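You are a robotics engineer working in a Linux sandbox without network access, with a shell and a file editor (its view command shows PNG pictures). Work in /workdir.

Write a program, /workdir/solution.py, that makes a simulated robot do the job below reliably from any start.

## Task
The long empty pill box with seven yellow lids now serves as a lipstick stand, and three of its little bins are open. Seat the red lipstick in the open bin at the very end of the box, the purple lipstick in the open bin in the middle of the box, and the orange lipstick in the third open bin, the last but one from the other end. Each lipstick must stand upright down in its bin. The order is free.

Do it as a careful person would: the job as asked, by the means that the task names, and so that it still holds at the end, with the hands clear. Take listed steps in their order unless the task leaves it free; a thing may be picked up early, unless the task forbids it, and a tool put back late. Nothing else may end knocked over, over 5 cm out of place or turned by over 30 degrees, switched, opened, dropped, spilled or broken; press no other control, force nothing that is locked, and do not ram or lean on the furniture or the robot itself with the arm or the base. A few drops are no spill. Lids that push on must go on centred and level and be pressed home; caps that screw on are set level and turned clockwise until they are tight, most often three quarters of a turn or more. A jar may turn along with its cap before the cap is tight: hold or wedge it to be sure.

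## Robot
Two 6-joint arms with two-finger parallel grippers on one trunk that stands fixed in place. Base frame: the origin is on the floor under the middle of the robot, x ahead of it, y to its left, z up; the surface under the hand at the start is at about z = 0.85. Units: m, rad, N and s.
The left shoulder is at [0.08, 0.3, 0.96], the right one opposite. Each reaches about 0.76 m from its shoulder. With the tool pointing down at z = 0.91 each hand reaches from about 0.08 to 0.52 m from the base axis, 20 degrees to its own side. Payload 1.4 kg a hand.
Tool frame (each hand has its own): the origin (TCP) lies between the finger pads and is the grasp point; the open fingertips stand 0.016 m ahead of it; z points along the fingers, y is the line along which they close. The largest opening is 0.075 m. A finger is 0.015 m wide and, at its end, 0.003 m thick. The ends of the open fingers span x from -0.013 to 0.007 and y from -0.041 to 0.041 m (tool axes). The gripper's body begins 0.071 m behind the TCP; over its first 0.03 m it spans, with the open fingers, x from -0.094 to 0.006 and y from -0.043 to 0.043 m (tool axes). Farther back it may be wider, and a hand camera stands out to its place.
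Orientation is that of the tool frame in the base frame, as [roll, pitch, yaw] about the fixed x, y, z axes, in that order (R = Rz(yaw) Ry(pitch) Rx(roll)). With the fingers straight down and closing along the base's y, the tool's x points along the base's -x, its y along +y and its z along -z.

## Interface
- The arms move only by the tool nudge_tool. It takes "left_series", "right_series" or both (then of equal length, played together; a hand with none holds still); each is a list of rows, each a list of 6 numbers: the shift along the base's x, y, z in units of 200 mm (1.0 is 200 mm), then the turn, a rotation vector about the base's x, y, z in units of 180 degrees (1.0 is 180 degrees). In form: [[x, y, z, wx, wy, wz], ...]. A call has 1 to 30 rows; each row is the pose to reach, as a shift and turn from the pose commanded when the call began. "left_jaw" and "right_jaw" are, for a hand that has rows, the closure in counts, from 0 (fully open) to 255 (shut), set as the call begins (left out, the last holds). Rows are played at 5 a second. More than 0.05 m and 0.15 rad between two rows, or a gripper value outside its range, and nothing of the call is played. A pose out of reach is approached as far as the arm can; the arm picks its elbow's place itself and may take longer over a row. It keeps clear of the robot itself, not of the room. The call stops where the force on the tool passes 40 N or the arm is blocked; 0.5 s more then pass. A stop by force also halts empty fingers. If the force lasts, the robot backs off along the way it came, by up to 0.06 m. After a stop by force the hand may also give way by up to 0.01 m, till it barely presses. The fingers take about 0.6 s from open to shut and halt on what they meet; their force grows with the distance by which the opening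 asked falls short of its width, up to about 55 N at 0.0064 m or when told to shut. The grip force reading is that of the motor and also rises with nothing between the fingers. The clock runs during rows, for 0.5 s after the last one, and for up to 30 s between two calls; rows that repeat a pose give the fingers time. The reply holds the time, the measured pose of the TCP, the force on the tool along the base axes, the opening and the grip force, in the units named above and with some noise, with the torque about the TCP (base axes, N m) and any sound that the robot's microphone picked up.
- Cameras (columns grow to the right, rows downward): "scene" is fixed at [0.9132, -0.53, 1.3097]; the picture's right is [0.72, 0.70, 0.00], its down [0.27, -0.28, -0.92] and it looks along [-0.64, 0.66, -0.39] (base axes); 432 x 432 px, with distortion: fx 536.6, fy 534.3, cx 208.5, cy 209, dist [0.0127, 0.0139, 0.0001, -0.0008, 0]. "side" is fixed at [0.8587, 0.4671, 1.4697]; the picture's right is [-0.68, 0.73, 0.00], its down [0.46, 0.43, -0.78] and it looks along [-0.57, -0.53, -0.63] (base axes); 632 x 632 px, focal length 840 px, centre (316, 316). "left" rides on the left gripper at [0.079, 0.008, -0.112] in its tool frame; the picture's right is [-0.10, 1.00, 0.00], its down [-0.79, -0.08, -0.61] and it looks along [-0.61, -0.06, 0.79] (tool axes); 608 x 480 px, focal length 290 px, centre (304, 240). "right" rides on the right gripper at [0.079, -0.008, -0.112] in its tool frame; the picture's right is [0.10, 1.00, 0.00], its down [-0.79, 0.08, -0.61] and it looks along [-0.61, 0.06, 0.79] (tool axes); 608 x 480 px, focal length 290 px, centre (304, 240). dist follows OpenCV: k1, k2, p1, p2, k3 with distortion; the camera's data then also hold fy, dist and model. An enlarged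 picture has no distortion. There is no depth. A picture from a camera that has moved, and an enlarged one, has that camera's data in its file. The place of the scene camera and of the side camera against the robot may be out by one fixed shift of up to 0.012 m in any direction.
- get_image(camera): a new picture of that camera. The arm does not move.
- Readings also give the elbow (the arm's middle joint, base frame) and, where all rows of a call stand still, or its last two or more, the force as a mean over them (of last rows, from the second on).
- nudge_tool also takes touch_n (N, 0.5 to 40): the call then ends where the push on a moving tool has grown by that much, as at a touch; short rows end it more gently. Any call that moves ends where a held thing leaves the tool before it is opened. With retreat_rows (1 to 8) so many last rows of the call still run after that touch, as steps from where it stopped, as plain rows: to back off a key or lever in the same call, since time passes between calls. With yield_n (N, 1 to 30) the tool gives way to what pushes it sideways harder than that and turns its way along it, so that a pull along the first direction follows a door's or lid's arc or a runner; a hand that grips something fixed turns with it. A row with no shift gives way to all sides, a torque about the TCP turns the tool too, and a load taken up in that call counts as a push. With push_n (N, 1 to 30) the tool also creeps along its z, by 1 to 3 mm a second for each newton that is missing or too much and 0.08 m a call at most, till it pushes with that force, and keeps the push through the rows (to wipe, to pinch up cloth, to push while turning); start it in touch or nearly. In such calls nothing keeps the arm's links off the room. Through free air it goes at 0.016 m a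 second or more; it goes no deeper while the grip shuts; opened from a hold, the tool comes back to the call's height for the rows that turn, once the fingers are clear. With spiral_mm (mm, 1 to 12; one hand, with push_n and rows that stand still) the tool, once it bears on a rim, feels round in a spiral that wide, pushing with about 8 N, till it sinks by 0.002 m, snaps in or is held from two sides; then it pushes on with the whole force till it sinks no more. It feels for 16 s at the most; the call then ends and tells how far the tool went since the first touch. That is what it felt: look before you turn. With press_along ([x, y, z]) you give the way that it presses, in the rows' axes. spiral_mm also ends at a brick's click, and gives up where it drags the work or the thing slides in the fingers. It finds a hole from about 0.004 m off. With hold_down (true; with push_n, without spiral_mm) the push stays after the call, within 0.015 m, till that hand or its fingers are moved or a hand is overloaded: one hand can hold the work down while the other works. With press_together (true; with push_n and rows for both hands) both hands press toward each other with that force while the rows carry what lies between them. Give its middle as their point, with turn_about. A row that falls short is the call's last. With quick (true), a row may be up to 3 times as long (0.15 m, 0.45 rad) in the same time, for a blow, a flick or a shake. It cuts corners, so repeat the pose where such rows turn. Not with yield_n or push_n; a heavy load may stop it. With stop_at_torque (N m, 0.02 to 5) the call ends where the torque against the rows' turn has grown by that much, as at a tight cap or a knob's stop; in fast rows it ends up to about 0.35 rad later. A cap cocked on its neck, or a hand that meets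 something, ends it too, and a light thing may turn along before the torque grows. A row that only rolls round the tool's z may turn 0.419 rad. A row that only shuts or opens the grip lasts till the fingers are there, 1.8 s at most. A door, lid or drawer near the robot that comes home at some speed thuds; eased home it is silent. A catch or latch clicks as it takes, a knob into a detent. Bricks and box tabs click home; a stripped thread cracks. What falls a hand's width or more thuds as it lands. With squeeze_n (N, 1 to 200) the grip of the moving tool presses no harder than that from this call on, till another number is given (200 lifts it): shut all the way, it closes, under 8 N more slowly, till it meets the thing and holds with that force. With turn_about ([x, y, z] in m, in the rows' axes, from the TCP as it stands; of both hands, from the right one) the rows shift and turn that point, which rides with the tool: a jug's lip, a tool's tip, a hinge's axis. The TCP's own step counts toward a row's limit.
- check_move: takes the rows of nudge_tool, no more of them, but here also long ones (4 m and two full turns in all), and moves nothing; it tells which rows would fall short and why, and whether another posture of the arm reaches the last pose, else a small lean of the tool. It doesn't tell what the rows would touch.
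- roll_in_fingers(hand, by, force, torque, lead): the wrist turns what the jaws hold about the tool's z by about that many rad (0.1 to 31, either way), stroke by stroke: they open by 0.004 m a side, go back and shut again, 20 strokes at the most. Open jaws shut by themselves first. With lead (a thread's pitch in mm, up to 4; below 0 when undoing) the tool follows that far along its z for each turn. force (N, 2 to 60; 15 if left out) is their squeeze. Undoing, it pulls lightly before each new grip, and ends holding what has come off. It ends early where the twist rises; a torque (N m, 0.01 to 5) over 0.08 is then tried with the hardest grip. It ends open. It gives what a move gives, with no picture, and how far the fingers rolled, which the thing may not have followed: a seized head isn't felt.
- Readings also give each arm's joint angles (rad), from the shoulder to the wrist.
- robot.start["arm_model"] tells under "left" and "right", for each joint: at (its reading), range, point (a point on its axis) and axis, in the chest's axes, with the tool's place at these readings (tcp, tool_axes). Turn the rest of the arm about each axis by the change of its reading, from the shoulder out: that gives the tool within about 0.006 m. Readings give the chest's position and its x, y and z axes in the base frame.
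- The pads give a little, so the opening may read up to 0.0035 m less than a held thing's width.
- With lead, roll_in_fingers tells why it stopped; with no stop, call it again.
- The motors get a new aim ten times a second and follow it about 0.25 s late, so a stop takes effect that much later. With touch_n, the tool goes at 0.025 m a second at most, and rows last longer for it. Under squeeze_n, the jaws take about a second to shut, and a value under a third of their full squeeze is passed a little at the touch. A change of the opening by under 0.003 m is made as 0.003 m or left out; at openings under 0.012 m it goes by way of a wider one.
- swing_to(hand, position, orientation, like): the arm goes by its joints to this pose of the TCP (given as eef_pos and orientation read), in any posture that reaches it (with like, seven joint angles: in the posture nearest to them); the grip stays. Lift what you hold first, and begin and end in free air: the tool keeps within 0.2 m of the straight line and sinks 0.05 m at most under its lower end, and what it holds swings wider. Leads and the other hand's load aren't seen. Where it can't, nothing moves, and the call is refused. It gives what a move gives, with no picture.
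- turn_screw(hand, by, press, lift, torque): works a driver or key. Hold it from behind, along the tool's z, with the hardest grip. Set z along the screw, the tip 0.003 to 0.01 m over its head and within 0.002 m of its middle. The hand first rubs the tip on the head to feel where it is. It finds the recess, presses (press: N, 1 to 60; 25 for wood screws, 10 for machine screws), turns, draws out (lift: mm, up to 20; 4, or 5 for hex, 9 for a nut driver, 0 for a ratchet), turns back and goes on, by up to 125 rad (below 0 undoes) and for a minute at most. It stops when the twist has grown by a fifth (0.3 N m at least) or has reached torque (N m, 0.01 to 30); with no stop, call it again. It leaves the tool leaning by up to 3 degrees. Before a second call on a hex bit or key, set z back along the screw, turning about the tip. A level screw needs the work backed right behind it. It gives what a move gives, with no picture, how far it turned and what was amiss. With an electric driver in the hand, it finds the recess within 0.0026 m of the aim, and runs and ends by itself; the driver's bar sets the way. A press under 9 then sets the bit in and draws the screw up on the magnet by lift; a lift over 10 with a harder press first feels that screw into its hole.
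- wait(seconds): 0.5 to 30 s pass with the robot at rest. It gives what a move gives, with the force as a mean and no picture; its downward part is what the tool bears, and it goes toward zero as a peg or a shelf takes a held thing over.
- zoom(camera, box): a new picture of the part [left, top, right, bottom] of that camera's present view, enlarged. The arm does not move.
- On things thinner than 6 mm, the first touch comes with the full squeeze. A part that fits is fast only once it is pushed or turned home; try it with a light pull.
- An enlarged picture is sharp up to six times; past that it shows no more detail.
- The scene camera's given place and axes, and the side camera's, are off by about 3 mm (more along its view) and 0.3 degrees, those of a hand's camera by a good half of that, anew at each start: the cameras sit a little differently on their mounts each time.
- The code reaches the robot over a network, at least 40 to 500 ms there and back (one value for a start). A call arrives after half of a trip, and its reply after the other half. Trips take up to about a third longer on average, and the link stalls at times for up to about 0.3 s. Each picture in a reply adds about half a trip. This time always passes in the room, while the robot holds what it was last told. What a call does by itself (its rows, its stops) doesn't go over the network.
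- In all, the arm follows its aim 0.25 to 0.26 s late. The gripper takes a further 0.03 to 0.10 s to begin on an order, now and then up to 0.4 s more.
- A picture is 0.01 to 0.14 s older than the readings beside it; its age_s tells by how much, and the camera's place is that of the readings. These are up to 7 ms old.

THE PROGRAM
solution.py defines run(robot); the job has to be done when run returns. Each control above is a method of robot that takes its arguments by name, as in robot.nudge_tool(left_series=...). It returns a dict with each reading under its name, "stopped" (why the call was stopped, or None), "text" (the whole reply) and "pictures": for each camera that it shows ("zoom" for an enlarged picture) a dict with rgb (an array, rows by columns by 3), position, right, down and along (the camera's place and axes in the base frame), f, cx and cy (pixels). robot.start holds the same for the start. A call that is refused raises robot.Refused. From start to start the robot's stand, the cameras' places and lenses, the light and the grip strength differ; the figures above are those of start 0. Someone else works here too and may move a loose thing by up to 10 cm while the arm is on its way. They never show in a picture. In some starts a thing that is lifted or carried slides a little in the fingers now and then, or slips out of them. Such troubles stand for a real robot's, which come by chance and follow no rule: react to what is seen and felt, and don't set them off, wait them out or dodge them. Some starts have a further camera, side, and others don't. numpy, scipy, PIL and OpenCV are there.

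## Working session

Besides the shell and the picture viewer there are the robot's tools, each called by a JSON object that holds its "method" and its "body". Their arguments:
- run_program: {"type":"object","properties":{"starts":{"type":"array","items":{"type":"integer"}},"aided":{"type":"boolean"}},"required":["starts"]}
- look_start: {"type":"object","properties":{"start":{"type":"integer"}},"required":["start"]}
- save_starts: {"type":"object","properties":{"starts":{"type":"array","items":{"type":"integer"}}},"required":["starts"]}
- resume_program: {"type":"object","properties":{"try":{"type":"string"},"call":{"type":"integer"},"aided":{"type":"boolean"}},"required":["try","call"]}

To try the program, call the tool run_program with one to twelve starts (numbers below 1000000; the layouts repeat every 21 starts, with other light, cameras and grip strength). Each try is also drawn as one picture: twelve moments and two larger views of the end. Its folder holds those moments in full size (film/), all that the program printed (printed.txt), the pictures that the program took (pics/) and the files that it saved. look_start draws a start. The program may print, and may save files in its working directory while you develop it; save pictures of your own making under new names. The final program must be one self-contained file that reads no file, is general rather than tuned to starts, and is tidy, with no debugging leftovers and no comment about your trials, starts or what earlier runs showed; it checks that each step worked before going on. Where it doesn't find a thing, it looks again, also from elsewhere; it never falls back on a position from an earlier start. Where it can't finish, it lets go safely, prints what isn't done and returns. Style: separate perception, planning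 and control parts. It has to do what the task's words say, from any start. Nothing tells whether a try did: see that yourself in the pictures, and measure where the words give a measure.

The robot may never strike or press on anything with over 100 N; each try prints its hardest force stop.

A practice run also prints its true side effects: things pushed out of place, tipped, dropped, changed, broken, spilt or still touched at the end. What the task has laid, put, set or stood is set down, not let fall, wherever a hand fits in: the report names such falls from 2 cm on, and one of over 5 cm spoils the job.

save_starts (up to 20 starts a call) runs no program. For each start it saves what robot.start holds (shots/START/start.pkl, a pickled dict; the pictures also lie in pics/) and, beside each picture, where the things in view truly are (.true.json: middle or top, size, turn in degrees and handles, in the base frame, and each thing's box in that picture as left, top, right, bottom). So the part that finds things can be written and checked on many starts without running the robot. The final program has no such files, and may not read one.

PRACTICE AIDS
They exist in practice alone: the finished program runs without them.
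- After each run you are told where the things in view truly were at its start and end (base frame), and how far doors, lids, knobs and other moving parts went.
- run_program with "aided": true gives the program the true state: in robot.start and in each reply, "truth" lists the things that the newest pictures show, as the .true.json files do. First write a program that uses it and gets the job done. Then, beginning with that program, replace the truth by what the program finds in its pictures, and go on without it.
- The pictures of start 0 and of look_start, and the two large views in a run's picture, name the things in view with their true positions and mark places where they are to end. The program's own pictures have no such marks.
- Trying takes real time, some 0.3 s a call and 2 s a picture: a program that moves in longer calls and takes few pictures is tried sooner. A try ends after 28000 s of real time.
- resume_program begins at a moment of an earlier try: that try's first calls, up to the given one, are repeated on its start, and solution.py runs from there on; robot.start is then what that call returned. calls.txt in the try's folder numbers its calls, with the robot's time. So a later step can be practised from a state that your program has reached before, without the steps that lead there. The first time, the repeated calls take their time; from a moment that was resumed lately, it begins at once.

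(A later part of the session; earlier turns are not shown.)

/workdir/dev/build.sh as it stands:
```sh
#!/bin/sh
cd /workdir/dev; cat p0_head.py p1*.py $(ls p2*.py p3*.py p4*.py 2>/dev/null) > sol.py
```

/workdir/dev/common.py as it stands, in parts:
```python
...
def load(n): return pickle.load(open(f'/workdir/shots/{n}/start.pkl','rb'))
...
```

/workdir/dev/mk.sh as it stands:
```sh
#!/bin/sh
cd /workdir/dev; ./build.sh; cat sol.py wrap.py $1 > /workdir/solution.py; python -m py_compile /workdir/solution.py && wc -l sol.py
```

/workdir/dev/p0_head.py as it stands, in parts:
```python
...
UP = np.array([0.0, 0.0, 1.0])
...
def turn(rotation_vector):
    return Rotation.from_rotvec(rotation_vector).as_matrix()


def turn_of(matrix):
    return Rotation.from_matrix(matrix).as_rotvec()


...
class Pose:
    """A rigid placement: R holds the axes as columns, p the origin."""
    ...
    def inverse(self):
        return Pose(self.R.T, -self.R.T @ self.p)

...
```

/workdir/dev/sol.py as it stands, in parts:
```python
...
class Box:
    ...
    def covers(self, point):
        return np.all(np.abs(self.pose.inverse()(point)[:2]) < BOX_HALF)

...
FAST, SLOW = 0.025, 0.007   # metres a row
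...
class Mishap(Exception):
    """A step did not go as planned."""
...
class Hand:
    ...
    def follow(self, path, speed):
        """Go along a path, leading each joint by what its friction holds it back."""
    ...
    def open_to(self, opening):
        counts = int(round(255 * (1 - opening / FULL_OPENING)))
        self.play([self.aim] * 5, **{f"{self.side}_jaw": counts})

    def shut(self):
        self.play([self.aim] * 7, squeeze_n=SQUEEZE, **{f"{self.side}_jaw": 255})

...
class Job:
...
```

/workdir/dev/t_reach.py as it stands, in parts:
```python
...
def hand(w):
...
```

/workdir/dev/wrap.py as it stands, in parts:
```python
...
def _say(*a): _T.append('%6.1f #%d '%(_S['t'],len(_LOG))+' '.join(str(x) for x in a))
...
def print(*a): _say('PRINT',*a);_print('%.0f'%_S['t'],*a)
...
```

```bash
cd /workdir/dev; python -c "
import pickle
R=pickle.load(open('/tmp/plan3.pkl','rb'))
print('\n'.join(R[14:28]+R[84:112]))"
```

```text
0.58 p1 lean-x80           l55@52/50(-0.0,3.5) 1s
0.58 p1 lean-x67           l55@52/50(1.3,3.5) 1s
0.58 p1 lean+y             l50@52/50(2.9,3.4) 1s
0.58 p1 lean+x             l90@52/50(3.1,1.6) l60@52/50(1.6,3.1) 3s
0.58 p1 lids y             r140@52/50(1.4,2.6) l55@52/50(1.1,3.5) 2s
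0.58 p1 lids x             l-40@52/50(3.0,2.3) r50@52/50(3.4,3.4) 3s
0.58 p1 wall               NONE 1s
0.58 p1 lean on wall       r115@52/50(2.8,3.0) l55@52/50(1.2,3.5) 3s
0.58 p1 foot up on wall    l-70@52/50(3.2,3.4) l-50@52/50(3.4,2.0) r50@52/50(3.4,3.4) 5s
0.58 p1 lying -61 hd 73    l-45@52/34(1.2,2.3) r50@52/50(3.4,3.4) 3s
0.58 p1 lying -88 hd 101   l-45@52/50(3.0,2.3) r50@52/50(3.4,3.4) 3s
0.58 p1 lying -117 hd -14  l130@52/50(3.5,3.2) r55@52/50(0.7,3.5) 3s
0.58 p1 lying -49 hd 100   l-45@52/34(2.3,2.3) r50@52/50(3.4,3.4) 3s
0.58 p1 lying -104 hd -81  l125@52/50(3.2,3.2) r55@52/50(0.7,3.5) 3s
0.63 o2 lean-x80           r-30@52/50(2.9,1.8) r50@52/50(3.4,3.5) 3s
0.63 o2 lean-x67           r45@52/50(1.2,3.5) 1s
0.63 o2 lean+y             r60@52/50(2.6,3.1) 1s
0.63 o2 lean+x             r85@52/50(2.9,1.4) r55@52/50(1.4,3.5) 3s
0.63 o2 lids y             NONE 1s
0.63 o2 lids x             r-45@52/34(2.7,1.9) r50@52/50(3.4,3.5) 3s
0.63 o2 wall               NONE 1s
0.63 o2 lean on wall       r115@52/50(2.8,1.8) l-45@52/50(2.9,1.9) r55@52/50(3.4,3.4) 5s
0.63 o2 foot up on wall    r-70@52/50(3.2,3.4) r-50@52/50(3.5,1.6) r50@52/50(3.4,3.5) 5s
0.63 o2 lying -59 hd -2    NONE 1s
0.63 o2 lying -61 hd 26    NONE 1s
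0.63 o2 lying -45 hd -109  r-45@52/34(2.1,1.9) r50@52/50(3.4,3.5) 3s
0.63 o2 lying -110 hd 151  r55@52/50(0.8,3.5) 1s
0.63 o2 lying -131 hd -149 r-45@52/50(3.3,1.9) r50@52/50(3.4,3.5) 3s
0.63 p2 lean-x80           l55@52/50(-0.1,3.5) 1s
0.63 p2 lean-x67           l55@52/50(1.3,3.5) 1s
0.63 p2 lean+y             l55@52/50(2.9,3.3) 1s
0.63 p2 lean+x             l85@52/50(2.3,1.4) l55@52/50(1.4,3.5) 3s
0.63 p2 lids y             l-35@52/34(1.2,1.9) r55@52/50(3.4,3.3) 3s
0.63 p2 lids x             l-40@52/50(3.0,1.9) r55@52/50(3.4,3.3) 3s
0.63 p2 wall               NONE 1s
0.63 p2 lean on wall       l120@52/50(2.3,2.1) r-45@52/50(2.9,1.9) l55@52/50(3.4,3.3) 4s
0.63 p2 foot up on wall    r-70@52/50(3.2,3.4) r-50@52/50(3.5,1.6) l55@52/50(3.4,3.3) 5s
0.63 p2 lying -84 hd 131   l-45@52/50(3.2,1.9) r55@52/50(3.4,3.3) 2s
0.63 p2 lying -54 hd 39    NONE 1s
0.63 p2 lying -68 hd 113   l-45@52/50(3.1,1.9) r55@52/50(3.4,3.3) 2s
0.63 p2 lying -123 hd -10  l130@52/50(3.5,2.8) r55@52/50(0.7,3.5) 3s
0.63 p2 lying -102 hd -87  r55@52/50(0.7,3.5) 1s
```

```bash
cd /workdir/dev; cat > x_drop.py <<'E'

_travel=Job.travel;_D={'left':None,'colour':None,'rng':None}
_put=Job.put_down
def _p(s,hand,colour,grip):
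    _D['colour']=colour;return _put(s,hand,colour,grip)
Job.put_down=_p
def _t(s,hand,goal,grip=None):
    if _D['rng'] is None:
        _D['rng']=np.random.default_rng(int(s.robot.start['pictures']['scene']['rgb'].sum())+SEED);_D['left']=set(DROP)
    rng=_D['rng']
    if grip is not None and _D['colour'] in _D['left'] and s.scene.box.covers((goal@grip.inverse()).p):
        _D['left'].discard(_D['colour']);f=rng.uniform(LOW,1.0)
        a=hand.pose;R=turn(turn_of(goal.R@a.R.T)*f)@a.R
        tilt=turn([rng.normal()*.06,rng.normal()*.1,0])
        hand.follow([Pose(tilt@R,a.p+f*(goal.p-a.p)+.003*UP)],FAST)
        _say('DROP',_D['colour'],'%.2f'%f);hand.open_to(.04);hand.shut()
        raise Mishap('dropped %s at %.2f'%(_D['colour'],f))
    return _travel(s,hand,goal,grip)
Job.travel=_t
SEED=0;LOW=0.3;DROP=('red','purple','orange')
E
./mk.sh x_drop.py; cat > sm.sh <<'E'
#!/bin/sh
# short summary of runs
for r in "$@"; do echo "== $r"; grep -E "PICK|PUT|PRINT|noted|Trace|Error" $r/trace.txt | grep -v "dropped" | sed 's/Looking afresh: //; s/op 0.050 //' | cut -c1-125; done
E
chmod +x sm.sh
```

```text
1294 sol.py
```

{"method": "run_program", "body": {"starts": [46,48,49,50]}}

```text
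start 46: the program ran to its end; ended at 432 s after 224 calls; force stops 0; side effects: none; picture: runs/012_start46/film.png
truly, at the start (base frame, m): red lipstick middle [0.53, 0.12, 0.882], turned -90.0 degrees; monday cell of the morning pill box top [0.63, 0.095, 0.853], turned -90.0 degrees; purple lipstick middle [0.53, 0.0, 0.882], turned -90.0 degrees; thursday cell of the morning pill box top [0.63, 0.0, 0.853], turned -90.0 degrees; orange lipstick middle [0.53, -0.12, 0.882], turned -90.0 degrees; saturday cell of the morning pill box top [0.63, -0.063, 0.853], turned -90.0 degrees; lipstick cap middle [0.53, -0.12, 0.899], turned -90.0 degrees; lipstick cap middle [0.53, 0.12, 0.899], turned -90.0 degrees; oils drawer middle [0.621, 0.314, 0.716], slid to 0.0 (shut 0.0, open 0.312); sunday lid of the morning pill box middle [0.627, -0.095, 0.872], turned to -0.0 degrees (shut 0.0, open 115.0); cuticle pusher middle [0.705, 0.298, 0.854], turned -86.0 degrees; battery drawer middle [0.621, -0.164, 0.716], slid to 0.0 (shut 0.0, open 0.312); rechargeable battery middle [0.722, -0.259, 0.857], turned 80.0 degrees; lipstick cap middle [0.53, 0.0, 0.899], turned -90.0 degrees; monday lid of the evening pill box middle [0.516, -0.605, 0.872], turned to -0.0 degrees (shut 0.0, open 115.0); tuesday lid of the morning pill box middle [0.627, 0.064, 0.872], turned to -0.0 degrees (shut 0.0, open 115.0)
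truly, at the end (base frame, m): red lipstick middle [0.626, 0.095, 0.885], turned 19.0 degrees; monday cell of the morning pill box top [0.63, 0.095, 0.853], turned -90.0 degrees; purple lipstick middle [0.631, -0.001, 0.885], turned 77.0 degrees; thursday cell of the morning pill box top [0.63, 0.0, 0.853], turned -90.0 degrees; orange lipstick middle [0.63, -0.065, 0.885], turned 73.0 degrees; saturday cell of the morning pill box top [0.63, -0.063, 0.853], turned -90.0 degrees; lipstick cap middle [0.626, 0.095, 0.902], turned 19.0 degrees; sunday lid of the morning pill box middle [0.627, -0.095, 0.872], turned to -0.0 degrees (shut 0.0, open 115.0); lipstick cap middle [0.63, -0.065, 0.902], turned 73.0 degrees; cuticle pusher middle [0.705, 0.298, 0.854], turned -86.0 degrees; monday lid of the morning pill box middle [0.661, 0.095, 0.892], turned to 115.0 degrees (shut 0.0, open 115.0); tuesday lid of the morning pill box middle [0.626, 0.063, 0.872], turned to -0.0 degrees (shut 0.0, open 115.0); rechargeable battery middle [0.722, -0.259, 0.857], turned 80.0 degrees; saturday lid of the morning pill box middle [0.661, -0.063, 0.892], turned to 115.0 degrees (shut 0.0, open 115.0); rechargeable battery middle [0.722, -0.199, 0.857], turned -82.0 degrees; friday lid of the morning pill box middle [0.627, -0.032, 0.872], turned to -0.0 degrees (shut 0.0, open 115.0)
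truly, parts that move: oils drawer slides from 0 (shut) to 312 (open) mm: 0 at the start, 0 to 0 on the way, 0 at the end; sunday lid of the morning pill box turns from 0 (shut) to 115 (open) degrees: -0 at the start, -0 to -0 on the way, -0 at the end; battery drawer slides from 0 (shut) to 312 (open) mm: 0 at the start, 0 to 0 on the way, 0 at the end; monday lid of the evening pill box turns from 0 (shut) to 115 (open) degrees: -0 at the start, -0 to -0 on the way, -0 at the end; tuesday lid of the morning pill box turns from 0 (shut) to 115 (open) degrees: -0 at the start, -0 to -0 on the way, -0 at the end; monday lid of the morning pill box turns from 0 (shut) to 115 (open) degrees: 115 at the start, 115 to 115 on the way, 115 at the end; saturday lid of the morning pill box turns from 0 (shut) to 115 (open) degrees: 115 at the start, 115 to 115 on the way, 115 at the end; wednesday lid of the morning pill box turns from 0 (shut) to 115 (open) degrees: -0 at the start, -0 to -0 on the way, -0 at the end
44 Looking afresh: dropped red at 0.83.
78 Looking afresh: dropped purple at 0.71.
115 Looking afresh: dropped orange at 0.33.
432 All three lipsticks stand in their bins.

start 48: the program ran to its end; ended at 558 s after 237 calls; force stops 0; side effects: none; picture: runs/012_start48/film.png
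truly, at the start (base frame, m): red lipstick middle [0.48, 0.17, 0.882], turned -90.0 degrees; monday cell of the morning pill box top [0.58, 0.145, 0.853], turned -90.0 degrees; purple lipstick middle [0.48, 0.05, 0.882], turned -90.0 degrees; thursday cell of the morning pill box top [0.58, 0.05, 0.853], turned -90.0 degrees; orange lipstick middle [0.48, -0.07, 0.882], turned -90.0 degrees; saturday cell of the morning pill box top [0.58, -0.013, 0.853], turned -90.0 degrees; lipstick cap middle [0.48, 0.17, 0.899], turned -90.0 degrees; lipstick cap middle [0.48, -0.07, 0.899], turned -90.0 degrees; tuesday lid of the morning pill box middle [0.577, 0.114, 0.872], turned to -0.0 degrees (shut 0.0, open 115.0); monday lid of the morning pill box middle [0.611, 0.145, 0.892], turned to 115.0 degrees (shut 0.0, open 115.0); lipstick cap middle [0.48, 0.05, 0.899], turned -90.0 degrees; cuticle pusher middle [0.655, 0.348, 0.854], turned -86.0 degrees; wednesday lid of the morning pill box middle [0.577, 0.082, 0.872], turned to -0.0 degrees (shut 0.0, open 115.0); battery drawer middle [0.571, -0.114, 0.716], slid to 0.0 (shut 0.0, open 0.312); morning pill box middle [0.58, 0.05, 0.86], turned -90.0 degrees; tongue cleaner middle [0.7, 0.372, 0.854], turned -78.0 degrees
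truly, at the end (base frame, m): red lipstick middle [0.578, 0.144, 0.885], turned 63.0 degrees; monday cell of the morning pill box top [0.58, 0.147, 0.853], turned -90.0 degrees; purple lipstick middle [0.579, 0.052, 0.885], turned -98.0 degrees; thursday cell of the morning pill box top [0.58, 0.052, 0.853], turned -90.0 degrees; orange lipstick middle [0.581, -0.013, 0.885], turned 15.0 degrees; saturday cell of the morning pill box top [0.58, -0.012, 0.853], turned -90.0 degrees; lipstick cap middle [0.578, 0.144, 0.902], turned 63.0 degrees; monday lid of the morning pill box middle [0.611, 0.147, 0.892], turned to 115.0 degrees (shut 0.0, open 115.0); tuesday lid of the morning pill box middle [0.576, 0.115, 0.872], turned to -0.0 degrees (shut 0.0, open 115.0); wednesday lid of the morning pill box middle [0.576, 0.084, 0.872], turned to -0.0 degrees (shut 0.0, open 115.0); cuticle pusher middle [0.655, 0.348, 0.854], turned -86.0 degrees; lipstick cap middle [0.579, 0.052, 0.902], turned -98.0 degrees; rechargeable battery middle [0.672, -0.209, 0.857], turned 80.0 degrees; calcium tablet middle [0.658, -0.417, 0.857], turned -90.0 degrees; rechargeable battery middle [0.688, -0.241, 0.857], turned -70.0 degrees; sunday lid of the morning pill box middle [0.576, -0.043, 0.872], turned to -0.0 degrees (shut 0.0, open 115.0)
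truly, parts that move: tuesday lid of the morning pill box turns from 0 (shut) to 115 (open) degrees: -0 at the start, -0 to -0 on the way, -0 at the end; monday lid of the morning pill box turns from 0 (shut) to 115 (open) degrees: 115 at the start, 115 to 115 on the way, 115 at the end; wednesday lid of the morning pill box turns from 0 (shut) to 115 (open) degrees: -0 at the start, -0 to -0 on the way, -0 at the end; battery drawer slides from 0 (shut) to 312 (open) mm: 0 at the start, 0 to 0 on the way, 0 at the end; sunday lid of the morning pill box turns from 0 (shut) to 115 (open) degrees: -0 at the start, -0 to -0 on the way, -0 at the end; thursday lid of the morning pill box turns from 0 (shut) to 115 (open) degrees: 115 at the start, 115 to 115 on the way, 115 at the end; monday lid of the evening pill box turns from 0 (shut) to 115 (open) degrees: -0 at the start, -0 to -0 on the way, -0 at the end; friday lid of the morning pill box turns from 0 (shut) to 115 (open) degrees: -0 at the start, -0 to -0 on the way, -0 at the end
51 Looking afresh: dropped red at 0.59.
94 Looking afresh: dropped purple at 0.50.
143 Looking afresh: dropped orange at 0.76.
254 Looking afresh: stopped in row 8 (left hand): the held thing left the tool; the commanded pose is now the measured one.
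557 All three lipsticks stand in their bins.

start 49: the program ran to its end; ended at 708 s after 332 calls; force stops 0; side effects: none; picture: runs/012_start49/film.png
truly, at the start (base frame, m): red lipstick middle [0.53, 0.12, 0.882], turned -90.0 degrees; monday cell of the morning pill box top [0.63, 0.095, 0.853], turned -90.0 degrees; purple lipstick middle [0.53, 0.0, 0.882], turned -90.0 degrees; thursday cell of the morning pill box top [0.63, 0.0, 0.853], turned -90.0 degrees; orange lipstick middle [0.53, -0.12, 0.882], turned -90.0 degrees; saturday cell of the morning pill box top [0.63, -0.063, 0.853], turned -90.0 degrees; lipstick cap middle [0.53, 0.12, 0.899], turned -90.0 degrees; lipstick cap middle [0.53, -0.12, 0.899], turned -90.0 degrees; oils drawer middle [0.621, 0.314, 0.716], slid to 0.0 (shut 0.0, open 0.312); sunday lid of the morning pill box middle [0.627, -0.095, 0.872], turned to -0.0 degrees (shut 0.0, open 115.0); cuticle pusher middle [0.705, 0.298, 0.854], turned -86.0 degrees; battery drawer middle [0.621, -0.164, 0.716], slid to 0.0 (shut 0.0, open 0.312); lipstick cap middle [0.53, 0.0, 0.899], turned -90.0 degrees; tuesday lid of the morning pill box middle [0.627, 0.064, 0.872], turned to -0.0 degrees (shut 0.0, open 115.0); monday lid of the evening pill box middle [0.516, -0.605, 0.872], turned to -0.0 degrees (shut 0.0, open 115.0); monday lid of the morning pill box middle [0.661, 0.095, 0.892], turned to 115.0 degrees (shut 0.0, open 115.0)
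truly, at the end (base frame, m): red lipstick middle [0.631, 0.095, 0.885], turned -77.0 degrees; monday cell of the morning pill box top [0.631, 0.095, 0.853], turned -90.0 degrees; purple lipstick middle [0.627, -0.001, 0.885], turned 37.0 degrees; thursday cell of the morning pill box top [0.631, 0.0, 0.853], turned -90.0 degrees; orange lipstick middle [0.632, -0.064, 0.885], turned 18.0 degrees; saturday cell of the morning pill box top [0.631, -0.063, 0.853], turned -90.0 degrees; lipstick cap middle [0.631, 0.095, 0.902], turned -77.0 degrees; sunday lid of the morning pill box middle [0.627, -0.095, 0.872], turned to -0.0 degrees (shut 0.0, open 115.0); lipstick cap middle [0.632, -0.064, 0.902], turned 18.0 degrees; monday lid of the morning pill box middle [0.662, 0.095, 0.892], turned to 115.0 degrees (shut 0.0, open 115.0); cuticle pusher middle [0.705, 0.298, 0.854], turned -86.0 degrees; tuesday lid of the morning pill box middle [0.627, 0.064, 0.872], turned to -0.0 degrees (shut 0.0, open 115.0); rechargeable battery middle [0.722, -0.259, 0.857], turned 80.0 degrees; saturday lid of the morning pill box middle [0.662, -0.063, 0.892], turned to 115.0 degrees (shut 0.0, open 115.0); monday lid of the evening pill box middle [0.516, -0.605, 0.872], turned to -0.0 degrees (shut 0.0, open 115.0); rechargeable battery middle [0.722, -0.199, 0.857], turned -82.0 degrees
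truly, parts that move: oils drawer slides from 0 (shut) to 312 (open) mm: 0 at the start, 0 to 0 on the way, 0 at the end; sunday lid of the morning pill box turns from 0 (shut) to 115 (open) degrees: -0 at the start, -0 to -0 on the way, -0 at the end; battery drawer slides from 0 (shut) to 312 (open) mm: 0 at the start, 0 to 0 on the way, 0 at the end; tuesday lid of the morning pill box turns from 0 (shut) to 115 (open) degrees: -0 at the start, -0 to -0 on the way, -0 at the end; monday lid of the evening pill box turns from 0 (shut) to 115 (open) degrees: -0 at the start, -0 to -0 on the way, -0 at the end; monday lid of the morning pill box turns from 0 (shut) to 115 (open) degrees: 115 at the start, 115 to 115 on the way, 115 at the end; wednesday lid of the morning pill box turns from 0 (shut) to 115 (open) degrees: -0 at the start, -0 to -0 on the way, -0 at the end; saturday lid of the morning pill box turns from 0 (shut) to 115 (open) degrees: 115 at the start, 115 to 115 on the way, 115 at the end
46 Looking afresh: dropped red at 0.78.
86 Looking afresh: dropped purple at 0.37.
128 Looking afresh: dropped orange at 0.45.
361 Looking afresh: stopped in row 6 (left hand): the held thing left the tool; the commanded pose is now the measured one.
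386 Looking afresh: the orange lipstick is not where it was.
469 Looking afresh: the orange lipstick has moved.
708 All three lipsticks stand in their bins.

start 50: the program ran to its end; ended at 393 s after 174 calls; force stops 0; side effects: none; picture: runs/012_start50/film.png
truly, at the start (base frame, m): red lipstick middle [0.48, 0.12, 0.882], turned -90.0 degrees; monday cell of the morning pill box top [0.58, 0.095, 0.853], turned -90.0 degrees; purple lipstick middle [0.48, 0.0, 0.882], turned -90.0 degrees; thursday cell of the morning pill box top [0.58, 0.0, 0.853], turned -90.0 degrees; orange lipstick middle [0.48, -0.12, 0.882], turned -90.0 degrees; saturday cell of the morning pill box top [0.58, -0.063, 0.853], turned -90.0 degrees; lipstick cap middle [0.48, 0.12, 0.899], turned -90.0 degrees; lipstick cap middle [0.48, -0.12, 0.899], turned -90.0 degrees; oils drawer middle [0.571, 0.314, 0.716], slid to 0.0 (shut 0.0, open 0.312); cuticle pusher middle [0.655, 0.298, 0.854], turned -86.0 degrees; sunday lid of the morning pill box middle [0.577, -0.095, 0.872], turned to -0.0 degrees (shut 0.0, open 115.0); rechargeable battery middle [0.672, -0.259, 0.857], turned 80.0 degrees; battery drawer middle [0.571, -0.164, 0.716], slid to 0.0 (shut 0.0, open 0.312); rechargeable battery middle [0.672, -0.199, 0.857], turned -82.0 degrees; monday lid of the morning pill box middle [0.611, 0.095, 0.892], turned to 115.0 degrees (shut 0.0, open 115.0); tuesday lid of the morning pill box middle [0.577, 0.064, 0.872], turned to -0.0 degrees (shut 0.0, open 115.0)
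truly, at the end (base frame, m): red lipstick middle [0.579, 0.096, 0.885], turned 169.0 degrees; monday cell of the morning pill box top [0.58, 0.095, 0.853], turned -90.0 degrees; purple lipstick middle [0.576, 0.001, 0.885], turned 26.0 degrees; thursday cell of the morning pill box top [0.58, 0.0, 0.853], turned -90.0 degrees; orange lipstick middle [0.576, -0.064, 0.885], turned -114.0 degrees; saturday cell of the morning pill box top [0.58, -0.063, 0.853], turned -90.0 degrees; lipstick cap middle [0.579, 0.096, 0.902], turned 169.0 degrees; cuticle pusher middle [0.655, 0.298, 0.854], turned -86.0 degrees; sunday lid of the morning pill box middle [0.576, -0.095, 0.872], turned to -0.0 degrees (shut 0.0, open 115.0); lipstick cap middle [0.576, -0.064, 0.902], turned -114.0 degrees; monday lid of the morning pill box middle [0.611, 0.095, 0.892], turned to 115.0 degrees (shut 0.0, open 115.0); rechargeable battery middle [0.672, -0.259, 0.857], turned 80.0 degrees; tuesday lid of the morning pill box middle [0.576, 0.064, 0.872], turned to -0.0 degrees (shut 0.0, open 115.0); saturday lid of the morning pill box middle [0.611, -0.063, 0.892], turned to 115.0 degrees (shut 0.0, open 115.0); rechargeable battery middle [0.672, -0.199, 0.857], turned -82.0 degrees; rechargeable battery middle [0.688, -0.291, 0.857], turned -70.0 degrees
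truly, parts that move: oils drawer slides from 0 (shut) to 312 (open) mm: 0 at the start, 0 to 0 on the way, 0 at the end; sunday lid of the morning pill box turns from 0 (shut) to 115 (open) degrees: -0 at the start, -0 to -0 on the way, -0 at the end; battery drawer slides from 0 (shut) to 312 (open) mm: 0 at the start, 0 to 0 on the way, 0 at the end; monday lid of the morning pill box turns from 0 (shut) to 115 (open) degrees: 115 at the start, 115 to 115 on the way, 115 at the end; tuesday lid of the morning pill box turns from 0 (shut) to 115 (open) degrees: -0 at the start, -0 to -0 on the way, -0 at the end; monday lid of the evening pill box turns from 0 (shut) to 115 (open) degrees: -0 at the start, -0 to -0 on the way, -0 at the end; saturday lid of the morning pill box turns from 0 (shut) to 115 (open) degrees: 115 at the start, 115 to 115 on the way, 115 at the end; wednesday lid of the morning pill box turns from 0 (shut) to 115 (open) degrees: -0 at the start, -0 to -0 on the way, -0 at the end
46 Looking afresh: dropped red at 0.55.
87 Looking afresh: dropped purple at 0.72.
130 Looking afresh: dropped orange at 0.43.
393 All three lipsticks stand in their bins.
```

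```bash
cd /workdir/dev; ls; wc -l p*.py; cat sm.sh; cat mk.sh; ls ../runs | tail -20
```

```text
boxhand2.pkl
build.sh
col.py
common.py
kin0.py
mk.sh
p0_head.py
p1_percept.py
p1_percept_b.py
p2_plan.py
p3_control.py
p4_task.py
replay.py
sm.sh
sol.py
t_box2.py
t_boxfix.py
t_boxhand.py
t_cal.py
t_held.py
t_hist.py
t_lag.py
t_lag2.py
t_lag3.py
t_lag4.py
t_lag5.py
t_lipcol.py
t_lipfix.py
t_liphand.py
t_lipv.py
t_park.py
t_plan.py
t_plan2.py
t_plan3.py
t_reach.py
t_shape.py
t_v1.py
wrap.py
x_drop.py
x_lag.py
   87 p0_head.py
  326 p1_percept.py
  255 p1_percept_b.py
  224 p2_plan.py
  130 p3_control.py
  272 p4_task.py
 1294 total
#!/bin/sh
# short summary of runs
for r in "$@"; do echo "== $r"; grep -E "PICK|PUT|PRINT|noted|Trace|Error" $r/trace.txt | grep -v "dropped" | sed 's/Looking afresh: //; s/op 0.050 //' | cut -c1-125; done
#!/bin/sh
cd /workdir/dev; ./build.sh; cat sol.py wrap.py $1 > /workdir/solution.py; python -m py_compile /workdir/solution.py && wc -l sol.py
007_start25
008_start25
008_start35
008_start8
009_start25
009_start35
010_start35
010_start8
011_start40
011_start41
011_start42
011_start43
011_start44
011_start45
011_start46
011_start47
012_start46
012_start48
012_start49
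012_start50
```

```bash
cd /workdir/dev; cat p0_head.py p1_percept.py
```

```text
"""Seat three lipsticks upright in the three open bins of the yellow-lidded pill box.

Perception fits models of the box and the lipsticks to single pictures.  Planning picks an arm
and hand poses that are in reach and clear of things.  Control steers by what the hand's own
camera sees, because the hand lies some way off its readings.
"""
from dataclasses import dataclass
from itertools import combinations, product

import cv2
import numpy as np
from scipy.spatial.transform import Rotation

UP = np.array([0.0, 0.0, 1.0])
TABLE_Z = 0.85

# The lipstick, measured from its foot: a coloured base under a black cap.
RADIUS, SEAM, LENGTH = 0.0104, 0.028, 0.070

# The box in its own frame: x across it toward the hinges, y along it, z up from the counter.
BOX_HALF = np.array([0.020, 0.112])
BIN_PITCH, BIN_FLOOR, BIN_HALF = 0.03175, 0.003, np.array([0.018, 0.0147])
HINGE, LID_OPEN = np.array([0.020, 0.0, 0.0213]), np.radians(115)
LID_SPAN, LID_WIDTH, LID_THICKNESS, LID_TOP = (-0.0457, -0.001), 0.0291, 0.0025, 0.0232

# Each lipstick's bin, counted from the middle toward the end whose last bin is open.
BIN_OF = {"red": 3, "purple": 0, "orange": -2}


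def unit(v):
    return v / np.linalg.norm(v, axis=-1, keepdims=True)


def turn(rotation_vector):
    return Rotation.from_rotvec(rotation_vector).as_matrix()


def turn_of(matrix):
    return Rotation.from_matrix(matrix).as_rotvec()


def turn_between(a, b):
    """The shortest rotation that takes direction a to direction b."""
    axis = np.cross(a, b)
    size = np.linalg.norm(axis)
    return turn(axis / size * np.arctan2(size, a @ b)) if size > 1e-9 else np.eye(3)


def angle_between(a, b):
    return np.degrees(np.arccos(np.clip(a @ b, -1, 1)))


def heading(angle):
    return np.array([np.cos(angle), np.sin(angle), 0.0])


@dataclass(frozen=True)
class Pose:
    """A rigid placement: R holds the axes as columns, p the origin."""
    R: np.ndarray
    p: np.ndarray

    def __matmul__(self, other):
        return Pose(self.R @ other.R, self.R @ other.p + self.p)

    def __call__(self, points):
        return np.asarray(points) @ self.R.T + self.p

    def inverse(self):
        return Pose(self.R.T, -self.R.T @ self.p)

    def shifted(self, by):
        return Pose(self.R, self.p + by)

    def redirected(self, axis, origin):
        """The nearest pose that has this z and this origin."""
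        return Pose(turn_between(self.z, axis) @ self.R, np.asarray(origin, float))

    @property
    def z(self):
        return self.R[:, 2]


def pose_along(axis, origin):
    """A pose whose z is the given axis and whose y is level."""
    y = unit(np.cross(UP, axis + [1e-9, 0, 0]))
    return Pose(np.column_stack([np.cross(y, axis), y, axis]), np.asarray(origin, float))
# ----------------------------------------------------------------------------------------------
# Perception
# ----------------------------------------------------------------------------------------------

def ramp(value, low, high):
    return np.clip((value - low) / (high - low), 0, 1)


def white_gains(rgb):
    """Channel gains that make the pale, nearly grey parts of a picture neutral."""
    pixels = rgb[::4, ::4].reshape(-1, 3).astype(np.float32)
    top = pixels.max(axis=1)
    pale = (top > np.median(top)) & (top < 250) & (pixels.min(axis=1) > 0.6 * top)
    if pale.sum() < 200:
        return np.ones(3, np.float32)
    white = np.median(pixels[pale], axis=0)
    return white[1] / white


def colour_maps(rgb):
    """For each colour that matters, how surely each pixel has it (0 to 1)."""
    smooth = cv2.GaussianBlur(rgb, (0, 0), 0.7)
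    hue, saturation, value = cv2.split(cv2.cvtColor(smooth, cv2.COLOR_RGB2HSV))
    chroma = saturation * value

    def hue_in(low, high, soft):
        off = np.abs((hue - (low + high) / 2 + 180) % 360 - 180)
        return ramp((high - low) / 2 - off, -soft, soft)

    return {
        "yellow": hue_in(34, 85, 3) * ramp(chroma, 0.09, 0.16),
        "red": hue_in(-22, 9.5, 2) * ramp(saturation, 0.3, 0.45) * ramp(chroma, 0.05, 0.1),
        "orange": hue_in(9.5, 25, 2) * ramp(saturation, 0.3, 0.45) * ramp(chroma, 0.1, 0.16),
        "purple": hue_in(262, 332, 5) * ramp(saturation, 0.1, 0.22) * ramp(chroma, 0.025, 0.05),
        "black": ramp(-value, -0.36, -0.22) * ramp(-chroma, -0.11, -0.06),
        "dull": ramp(-value, -0.55, -0.35) * ramp(-chroma, -0.13, -0.08),
        "dark": -np.log(np.maximum(value, 0) + 0.1),
    }


class View:
    """A picture with its colours sorted, and the pinhole camera that took it."""

    def __init__(self, picture, gains=None):
        self.f = float(picture["f"])
        self.centre = np.array([picture["cx"], picture["cy"]], float) - 0.5
        rgb = np.asarray(picture["rgb"])
        if picture.get("dist") is not None:
            def matrix(fy):
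                return np.array([[self.f, 0, self.centre[0]], [0, fy, self.centre[1]], [0, 0, 1]])
            rgb = cv2.undistort(rgb, matrix(picture.get("fy", self.f)),
                                np.asarray(picture["dist"], float), None, matrix(self.f))
        self.gains = white_gains(rgb) if gains is None else gains
        self.rgb = (rgb * (self.gains / 255)).astype(np.float32)
        self.size = np.array(rgb.shape[1::-1])
        self.colours = colour_maps(self.rgb)
        axes = np.column_stack([picture["right"], picture["down"], picture["along"]])
        self.camera = Pose(Rotation.from_matrix(axes).as_matrix(), np.array(picture["position"], float))

    def depth(self, points):
        return (np.asarray(points) - self.camera.p) @ self.camera.z

    def project(self, points):
        local = (np.asarray(points) - self.camera.p) @ self.camera.R
        return local[..., :2] / np.maximum(local[..., 2:], 1e-3) * self.f + self.centre

    def rays(self, pixels):
        """Directions through the pixels, scaled to unit depth."""
        flat = (np.asarray(pixels, float) - self.centre) / self.f
        return np.concatenate([flat, np.ones_like(flat[..., :1])], axis=-1) @ self.camera.R.T

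    def at_height(self, pixels, z):
        rays = self.rays(pixels)
        return self.camera.p + rays * (z - self.camera.p[2]) / np.minimum(rays[..., 2:], -1e-6)

    def contains(self, pixels, margin=0):
        return np.all((pixels >= margin) & (pixels <= self.size - 1 - margin), axis=-1)

    def lookup(self, colour, pixels):
        """The colour's map at the nearest pixels; zero outside the picture."""
        index = np.clip(np.rint(pixels), 0, self.size - 1).astype(int)
        return self.colours[colour][index[..., 1], index[..., 0]] * self.contains(pixels)


def outline(view, corners, spacing):
    """Points along the outline of a convex body, with outward normals in the picture."""
    pixels = view.project(corners)
    ring = cv2.convexHull(pixels.astype(np.float32), returnPoints=False).ravel()
    points, normals = [np.zeros((0, 3))], [np.zeros((0, 2))]
    for a, b in zip(ring, np.roll(ring, -1)):
        edge = pixels[b] - pixels[a]
        length = np.linalg.norm(edge)
        count = min(int(length / spacing + 0.7), 40)
        if count:
            share = (np.arange(count)[:, None] + 0.5) / count
            normal = np.array([edge[1], -edge[0]]) / length
            normal *= np.sign(normal @ (pixels[a] - pixels.mean(axis=0)))
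            points.append(corners[a] + share * (corners[b] - corners[a]))
            normals.append(np.tile(normal, (count, 1)))
    return np.concatenate(points), np.concatenate(normals)


def paint(view, bodies):
    """The mask of the pixels that convex bodies cover."""
    mask = np.zeros(view.size[::-1], np.uint8)
    for corners in bodies:
        if view.depth(corners).min() > 0.02:
            hull = cv2.convexHull(view.project(corners).astype(np.float32))
            cv2.fillConvexPoly(mask, np.rint(hull * 16).astype(np.int32), 1, shift=4)
    return mask.astype(bool)


def find_edges(view, colour, pixels, normals, reach):
    """How far along each normal the colour ends (pixels), and whether such an end is there."""
    def along(image, offsets):
        grid = (pixels[:, None] + offsets[..., None] * normals[:, None]).astype(np.float32)
        return cv2.remap(image, grid[..., 0], grid[..., 1], cv2.INTER_LINEAR,
                         borderMode=cv2.BORDER_REPLICATE)

    offsets = np.arange(-reach - 3, reach + 4, dtype=float)
    member = along(view.colours[colour], offsets[None])
    sums = member[:, :-2] + member[:, 1:-1] + member[:, 2:]
    drop = (sums[:, :-4] - sums[:, 4:]) / 3
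    best = np.argmax(drop - 0.25 * np.abs(offsets[3:-3]) / reach, axis=1)
    found = drop[np.arange(len(best)), best] > 0.45
    edge = offsets[3:-3][best]
    window = np.linspace(-2.5, 2.5, 11)
    for _ in range(2):
        profile = along(view.rgb, edge[:, None] + window)
        inner, outer = profile[:, :1], profile[:, -1:]
        contrast = ((inner - outer) ** 2).sum(axis=2) + 1e-6
        inside = np.clip(((profile - outer) * (inner - outer)).sum(axis=2) / contrast, 0, 1)
        edge = edge + np.clip(0.5 * (inside.sum(axis=1) - 0.5) - 2.5, -1.2, 1.2)
    return edge, found & view.contains(pixels + edge[:, None] * normals, 3)


def fit_outline(view, model, guess, stiffness, reaches):
    """Move a model until its outline lies on the picture's colour edges.

    model(pose) lists (colour, points, normals).  stiffness (6 x 6, inverse covariance of shift
    and turn) ties the pose to the guess.  Returns the pose and the share of edges that agree.
    """
    pose, swell, agree = guess, 0.0, 0.0
    for reach in reaches:
        slopes, gaps, tried = [], [], 0
        for colour, points, normals in model(pose):
            pixels = view.project(points)
            seen = view.contains(pixels, 3) & (view.depth(points) > 0.02)
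            if not seen.any():
                continue
            points, normals, pixels = points[seen], normals[seen], pixels[seen]
            edge, found = find_edges(view, colour, pixels, normals, reach)
            lean = -((pixels - view.centre) * normals).sum(axis=1, keepdims=True) / view.f
            pull = np.hstack([normals, lean]) @ view.camera.R.T * view.f / view.depth(points)[:, None]
            slope = np.hstack([pull, np.cross(points - pose.p, pull), np.ones((len(pull), 1))])
            slopes.append(slope[found])
            gaps.append(edge[found] - swell)
            tried += len(found)
        if sum(map(len, gaps)) < 8:
            return pose, 0.0
        slope, gap = np.concatenate(slopes), np.concatenate(gaps)
        tie = np.zeros((7, 7))
        tie[:6, :6], tie[6, 6] = stiffness, 20.0
        strayed = np.r_[pose.p - guess.p, turn_of(pose.R @ guess.R.T), swell]
        step = np.zeros(7)
        for scale in np.geomspace(reach, max(reach / 6, 0.6), 5):
            weight = 1 / (1 + ((gap - slope @ step) / scale) ** 2) ** 2 / max(scale, 1.0) ** 2
            step = np.linalg.solve(slope.T @ (slope * weight[:, None]) + tie,
                                   slope.T @ (gap * weight) - tie @ strayed)
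        pose = Pose(turn(step[3:6]) @ pose.R, pose.p + step[:3])
        swell += step[6]
        agree = (np.abs(gap - slope @ step) < 1.5).sum() / tried
    return pose, agree


def stiffness_of(shift, angle, axes=np.eye(3)):
    """Inverse covariance from the play along (m) and about (degrees) the given axes."""
    matrix = np.zeros((6, 6))
    matrix[:3, :3] = axes @ np.diag(1 / np.square(shift * np.ones(3))) @ axes.T
    matrix[3:, 3:] = axes @ np.diag(1 / np.square(np.radians(angle) * np.ones(3))) @ axes.T
    return matrix


def best_apart(scores, places, count, apart):
    """Indices of the best scores whose places lie apart from each other."""
    chosen, scores = [], np.array(scores, float)
    while len(chosen) < count and np.isfinite(scores).any():
        chosen.append(int(np.argmax(scores)))
        scores[np.linalg.norm(places - places[chosen[-1]], axis=1) < apart] = -np.inf
    return chosen


def in_workspace(points):
    return (points[..., 0] > 0.2) & (points[..., 0] < 0.9) & (np.abs(points[..., 1]) < 0.55)


@dataclass(frozen=True)
class Box:
    """The pill box; way (+1 or -1) tells toward which end of its y the last bin is open."""
    pose: Pose
    way: int

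    def seat(self, colour):
        """The pose of a lipstick that stands in the middle of this colour's bin."""
        return Pose(self.pose.R, self.pose([0.0, self.way * BIN_OF[colour] * BIN_PITCH, BIN_FLOOR]))

    def covers(self, point):
        return np.all(np.abs(self.pose.inverse()(point)[:2]) < BOX_HALF)

    def hinge(self, index, is_open):
        """The frame of a lid: at its hinge, with the box's axes while it is shut."""
        place = HINGE + [0, self.way * index * BIN_PITCH, 0]
        return self.pose @ Pose(turn([0, LID_OPEN * is_open, 0]), place)

    def lids(self, swell=0.0):
        top = LID_TOP - HINGE[2]
        corners = list(product((LID_SPAN[0] - swell, LID_SPAN[1] + swell),
                               (-LID_WIDTH / 2 - swell, LID_WIDTH / 2 + swell),
                               (top - LID_THICKNESS - swell, top + swell)))
        return [self.hinge(i, i in BIN_OF.values())(corners) for i in range(-3, 4)]

    def probes(self):
        """Points that should look yellow, and points that mostly should not."""
        face = list(product((-0.039, -0.007), (-0.009, 0.009), (0.002,)))
        yes = [self.hinge(i, i in BIN_OF.values())(face) for i in range(-3, 4)]
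        no = [self.hinge(i, i not in BIN_OF.values())([(-0.036, 0, 0), (-0.022, 0, 0)])
              for i in range(-3, 4)]
        no += [self.hinge(i, False)([(-0.058, 0, 0)]) for i in range(-3, 4)]
        no += [self.hinge(i, False)([(-0.023, 0, 0)]) for i in (-4, 4)]
        return np.concatenate(yes), np.concatenate(no)

    def hides(self, view, points):
        """Which points lie down in a bin, out of the camera's sight."""
        local, eye = self.pose.inverse()(points), self.pose.inverse()(view.camera.p)
        rim = LID_TOP + 0.001
        within = np.all(np.abs(local[:, :2]) < BOX_HALF, axis=1) & (local[:, 2] < rim)
        share = (rim - local[:, 2:]) / np.maximum(eye[2] - local[:, 2:], 1e-6)
        crossing = local + share * (eye - local)
        crossing[:, 1] -= np.rint(local[:, 1] / BIN_PITCH) * BIN_PITCH
        return within & np.any(np.abs(crossing[:, :2]) > BIN_HALF, axis=1)


def in_front(view):
    """Pixels that show the hand or a lipstick, which may stand before what is sought."""
    return np.maximum.reduce([view.colours[name] for name in ("black", *BIN_OF)]) > 0.4


def box_match(view, box):
    """How well the lids explain the yellow around them (0 to 1)."""
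    lids, yellow = paint(view, box.lids()), view.colours["yellow"] > 0.5
    hit = (lids & yellow).sum()
    missed = (lids & ~yellow & ~in_front(view)).sum()
    extra = (paint(view, box.lids(swell=0.008)) & yellow & ~lids).sum()
    shown = sum(view.lookup("yellow", view.project(box.probes()[0])).reshape(7, 4).max(axis=1) > 0.5)
    return hit / max(hit + missed + extra, 1) * min(shown / 4, 1)


def fit_box(view, box, stiffness):
    """Refine a guess of the box; returns it with its match."""
    blocked = cv2.dilate(in_front(view).astype(np.uint8), np.ones((3, 3), np.uint8)).astype(bool)

    def model(pose):
        lids = [lid for lid in Box(pose, box.way).lids() if view.depth(lid).min() > 0.03]
        if not lids:
            return []
        points, normals = map(np.concatenate, zip(*(outline(view, lid, 3.0) for lid in lids)))
        taken = paint(view, lids) | blocked
        free = np.ones(len(points), bool)
        for offset in (2.0, 4.0):
            beyond = np.clip(np.rint(view.project(points) + offset * normals), 0, view.size - 1)
            free &= ~taken[beyond[:, 1].astype(int), beyond[:, 0].astype(int)]
        return [("yellow", points[free], normals[free])]

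    lid_pixels = LID_WIDTH * view.f / max(view.depth(box.pose.p), 0.1)
    widest = int(np.clip(0.3 * lid_pixels, 5, 20))
    reaches = [widest, widest, widest, (widest + 3) // 2, (widest + 3) // 2, 4, 3, 3]
    box = Box(fit_outline(view, model, box.pose, stiffness, reaches)[0], box.way)
    return box, box_match(view, box)


def guess_boxes(view, heights, ways):
    """Likely level placements of the box, with the counter at any of these heights."""
    rows, columns = np.nonzero(view.colours["yellow"][::2, ::2] > 0.7)
    yaws = np.radians(np.arange(0, 360, 5))
    turns = turn(yaws[:, None] * UP)
    guesses, scores = [], []
    for z in heights:
        spots = view.at_height(2.0 * np.column_stack([columns, rows]), z + LID_TOP)
        cells, votes = np.unique(np.rint(spots[in_workspace(spots), :2] / 0.008), axis=0,
                                 return_counts=True)
        spots = 0.008 * cells[np.argsort(-votes)[:500]]
        spots = np.column_stack([spots, np.full(len(spots), z)])
        for way, shut_lid in product(ways, (1, -1)):
            yes, no = Box(Pose(np.eye(3), np.zeros(3)), way).probes()
            anchor = np.array([HINGE[0] + np.mean(LID_SPAN), way * shut_lid * BIN_PITCH, 0])
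            for R in turns if len(spots) else ():
                origins = spots - R @ anchor
                score = (view.lookup("yellow", view.project(origins[:, None] + yes @ R.T)).mean(axis=1)
                         - view.lookup("yellow", view.project(origins[:, None] + no @ R.T)).mean(axis=1))
                guesses.append(Box(Pose(R, origins[np.argmax(score)]), way))
                scores.append(score.max())
    if not guesses:
        return []
    places = np.array([np.r_[g.pose.p, 0.08 * g.pose.R[:2, 0], g.way] for g in guesses])
    return [guesses[i] for i in best_apart(scores, places, 8, 0.014)]


def find_box(view, play, expected=None):
    """The box in this view, or None; play is the doubt in the camera's tilt (degrees)."""
    stiffness = stiffness_of(0.05, [play, play, 20])
    best, to_beat = None, 0.7
    if expected is not None:
        box, match = fit_box(view, expected, stiffness)
        if match > 0.8:
            return box
        if match > to_beat:
            best, to_beat = box, match + 0.05
    heights = np.array([0, -0.015, 0.015, -0.03, 0.03]) if play > 1 else np.zeros(1)
    for guess in guess_boxes(view, TABLE_Z + heights, (1, -1) if expected is None else (expected.way,)):
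        box, match = fit_box(view, guess, stiffness)
        if match > to_beat:
            best, to_beat = box, match
        if match > 0.88:
            break
    return best
```

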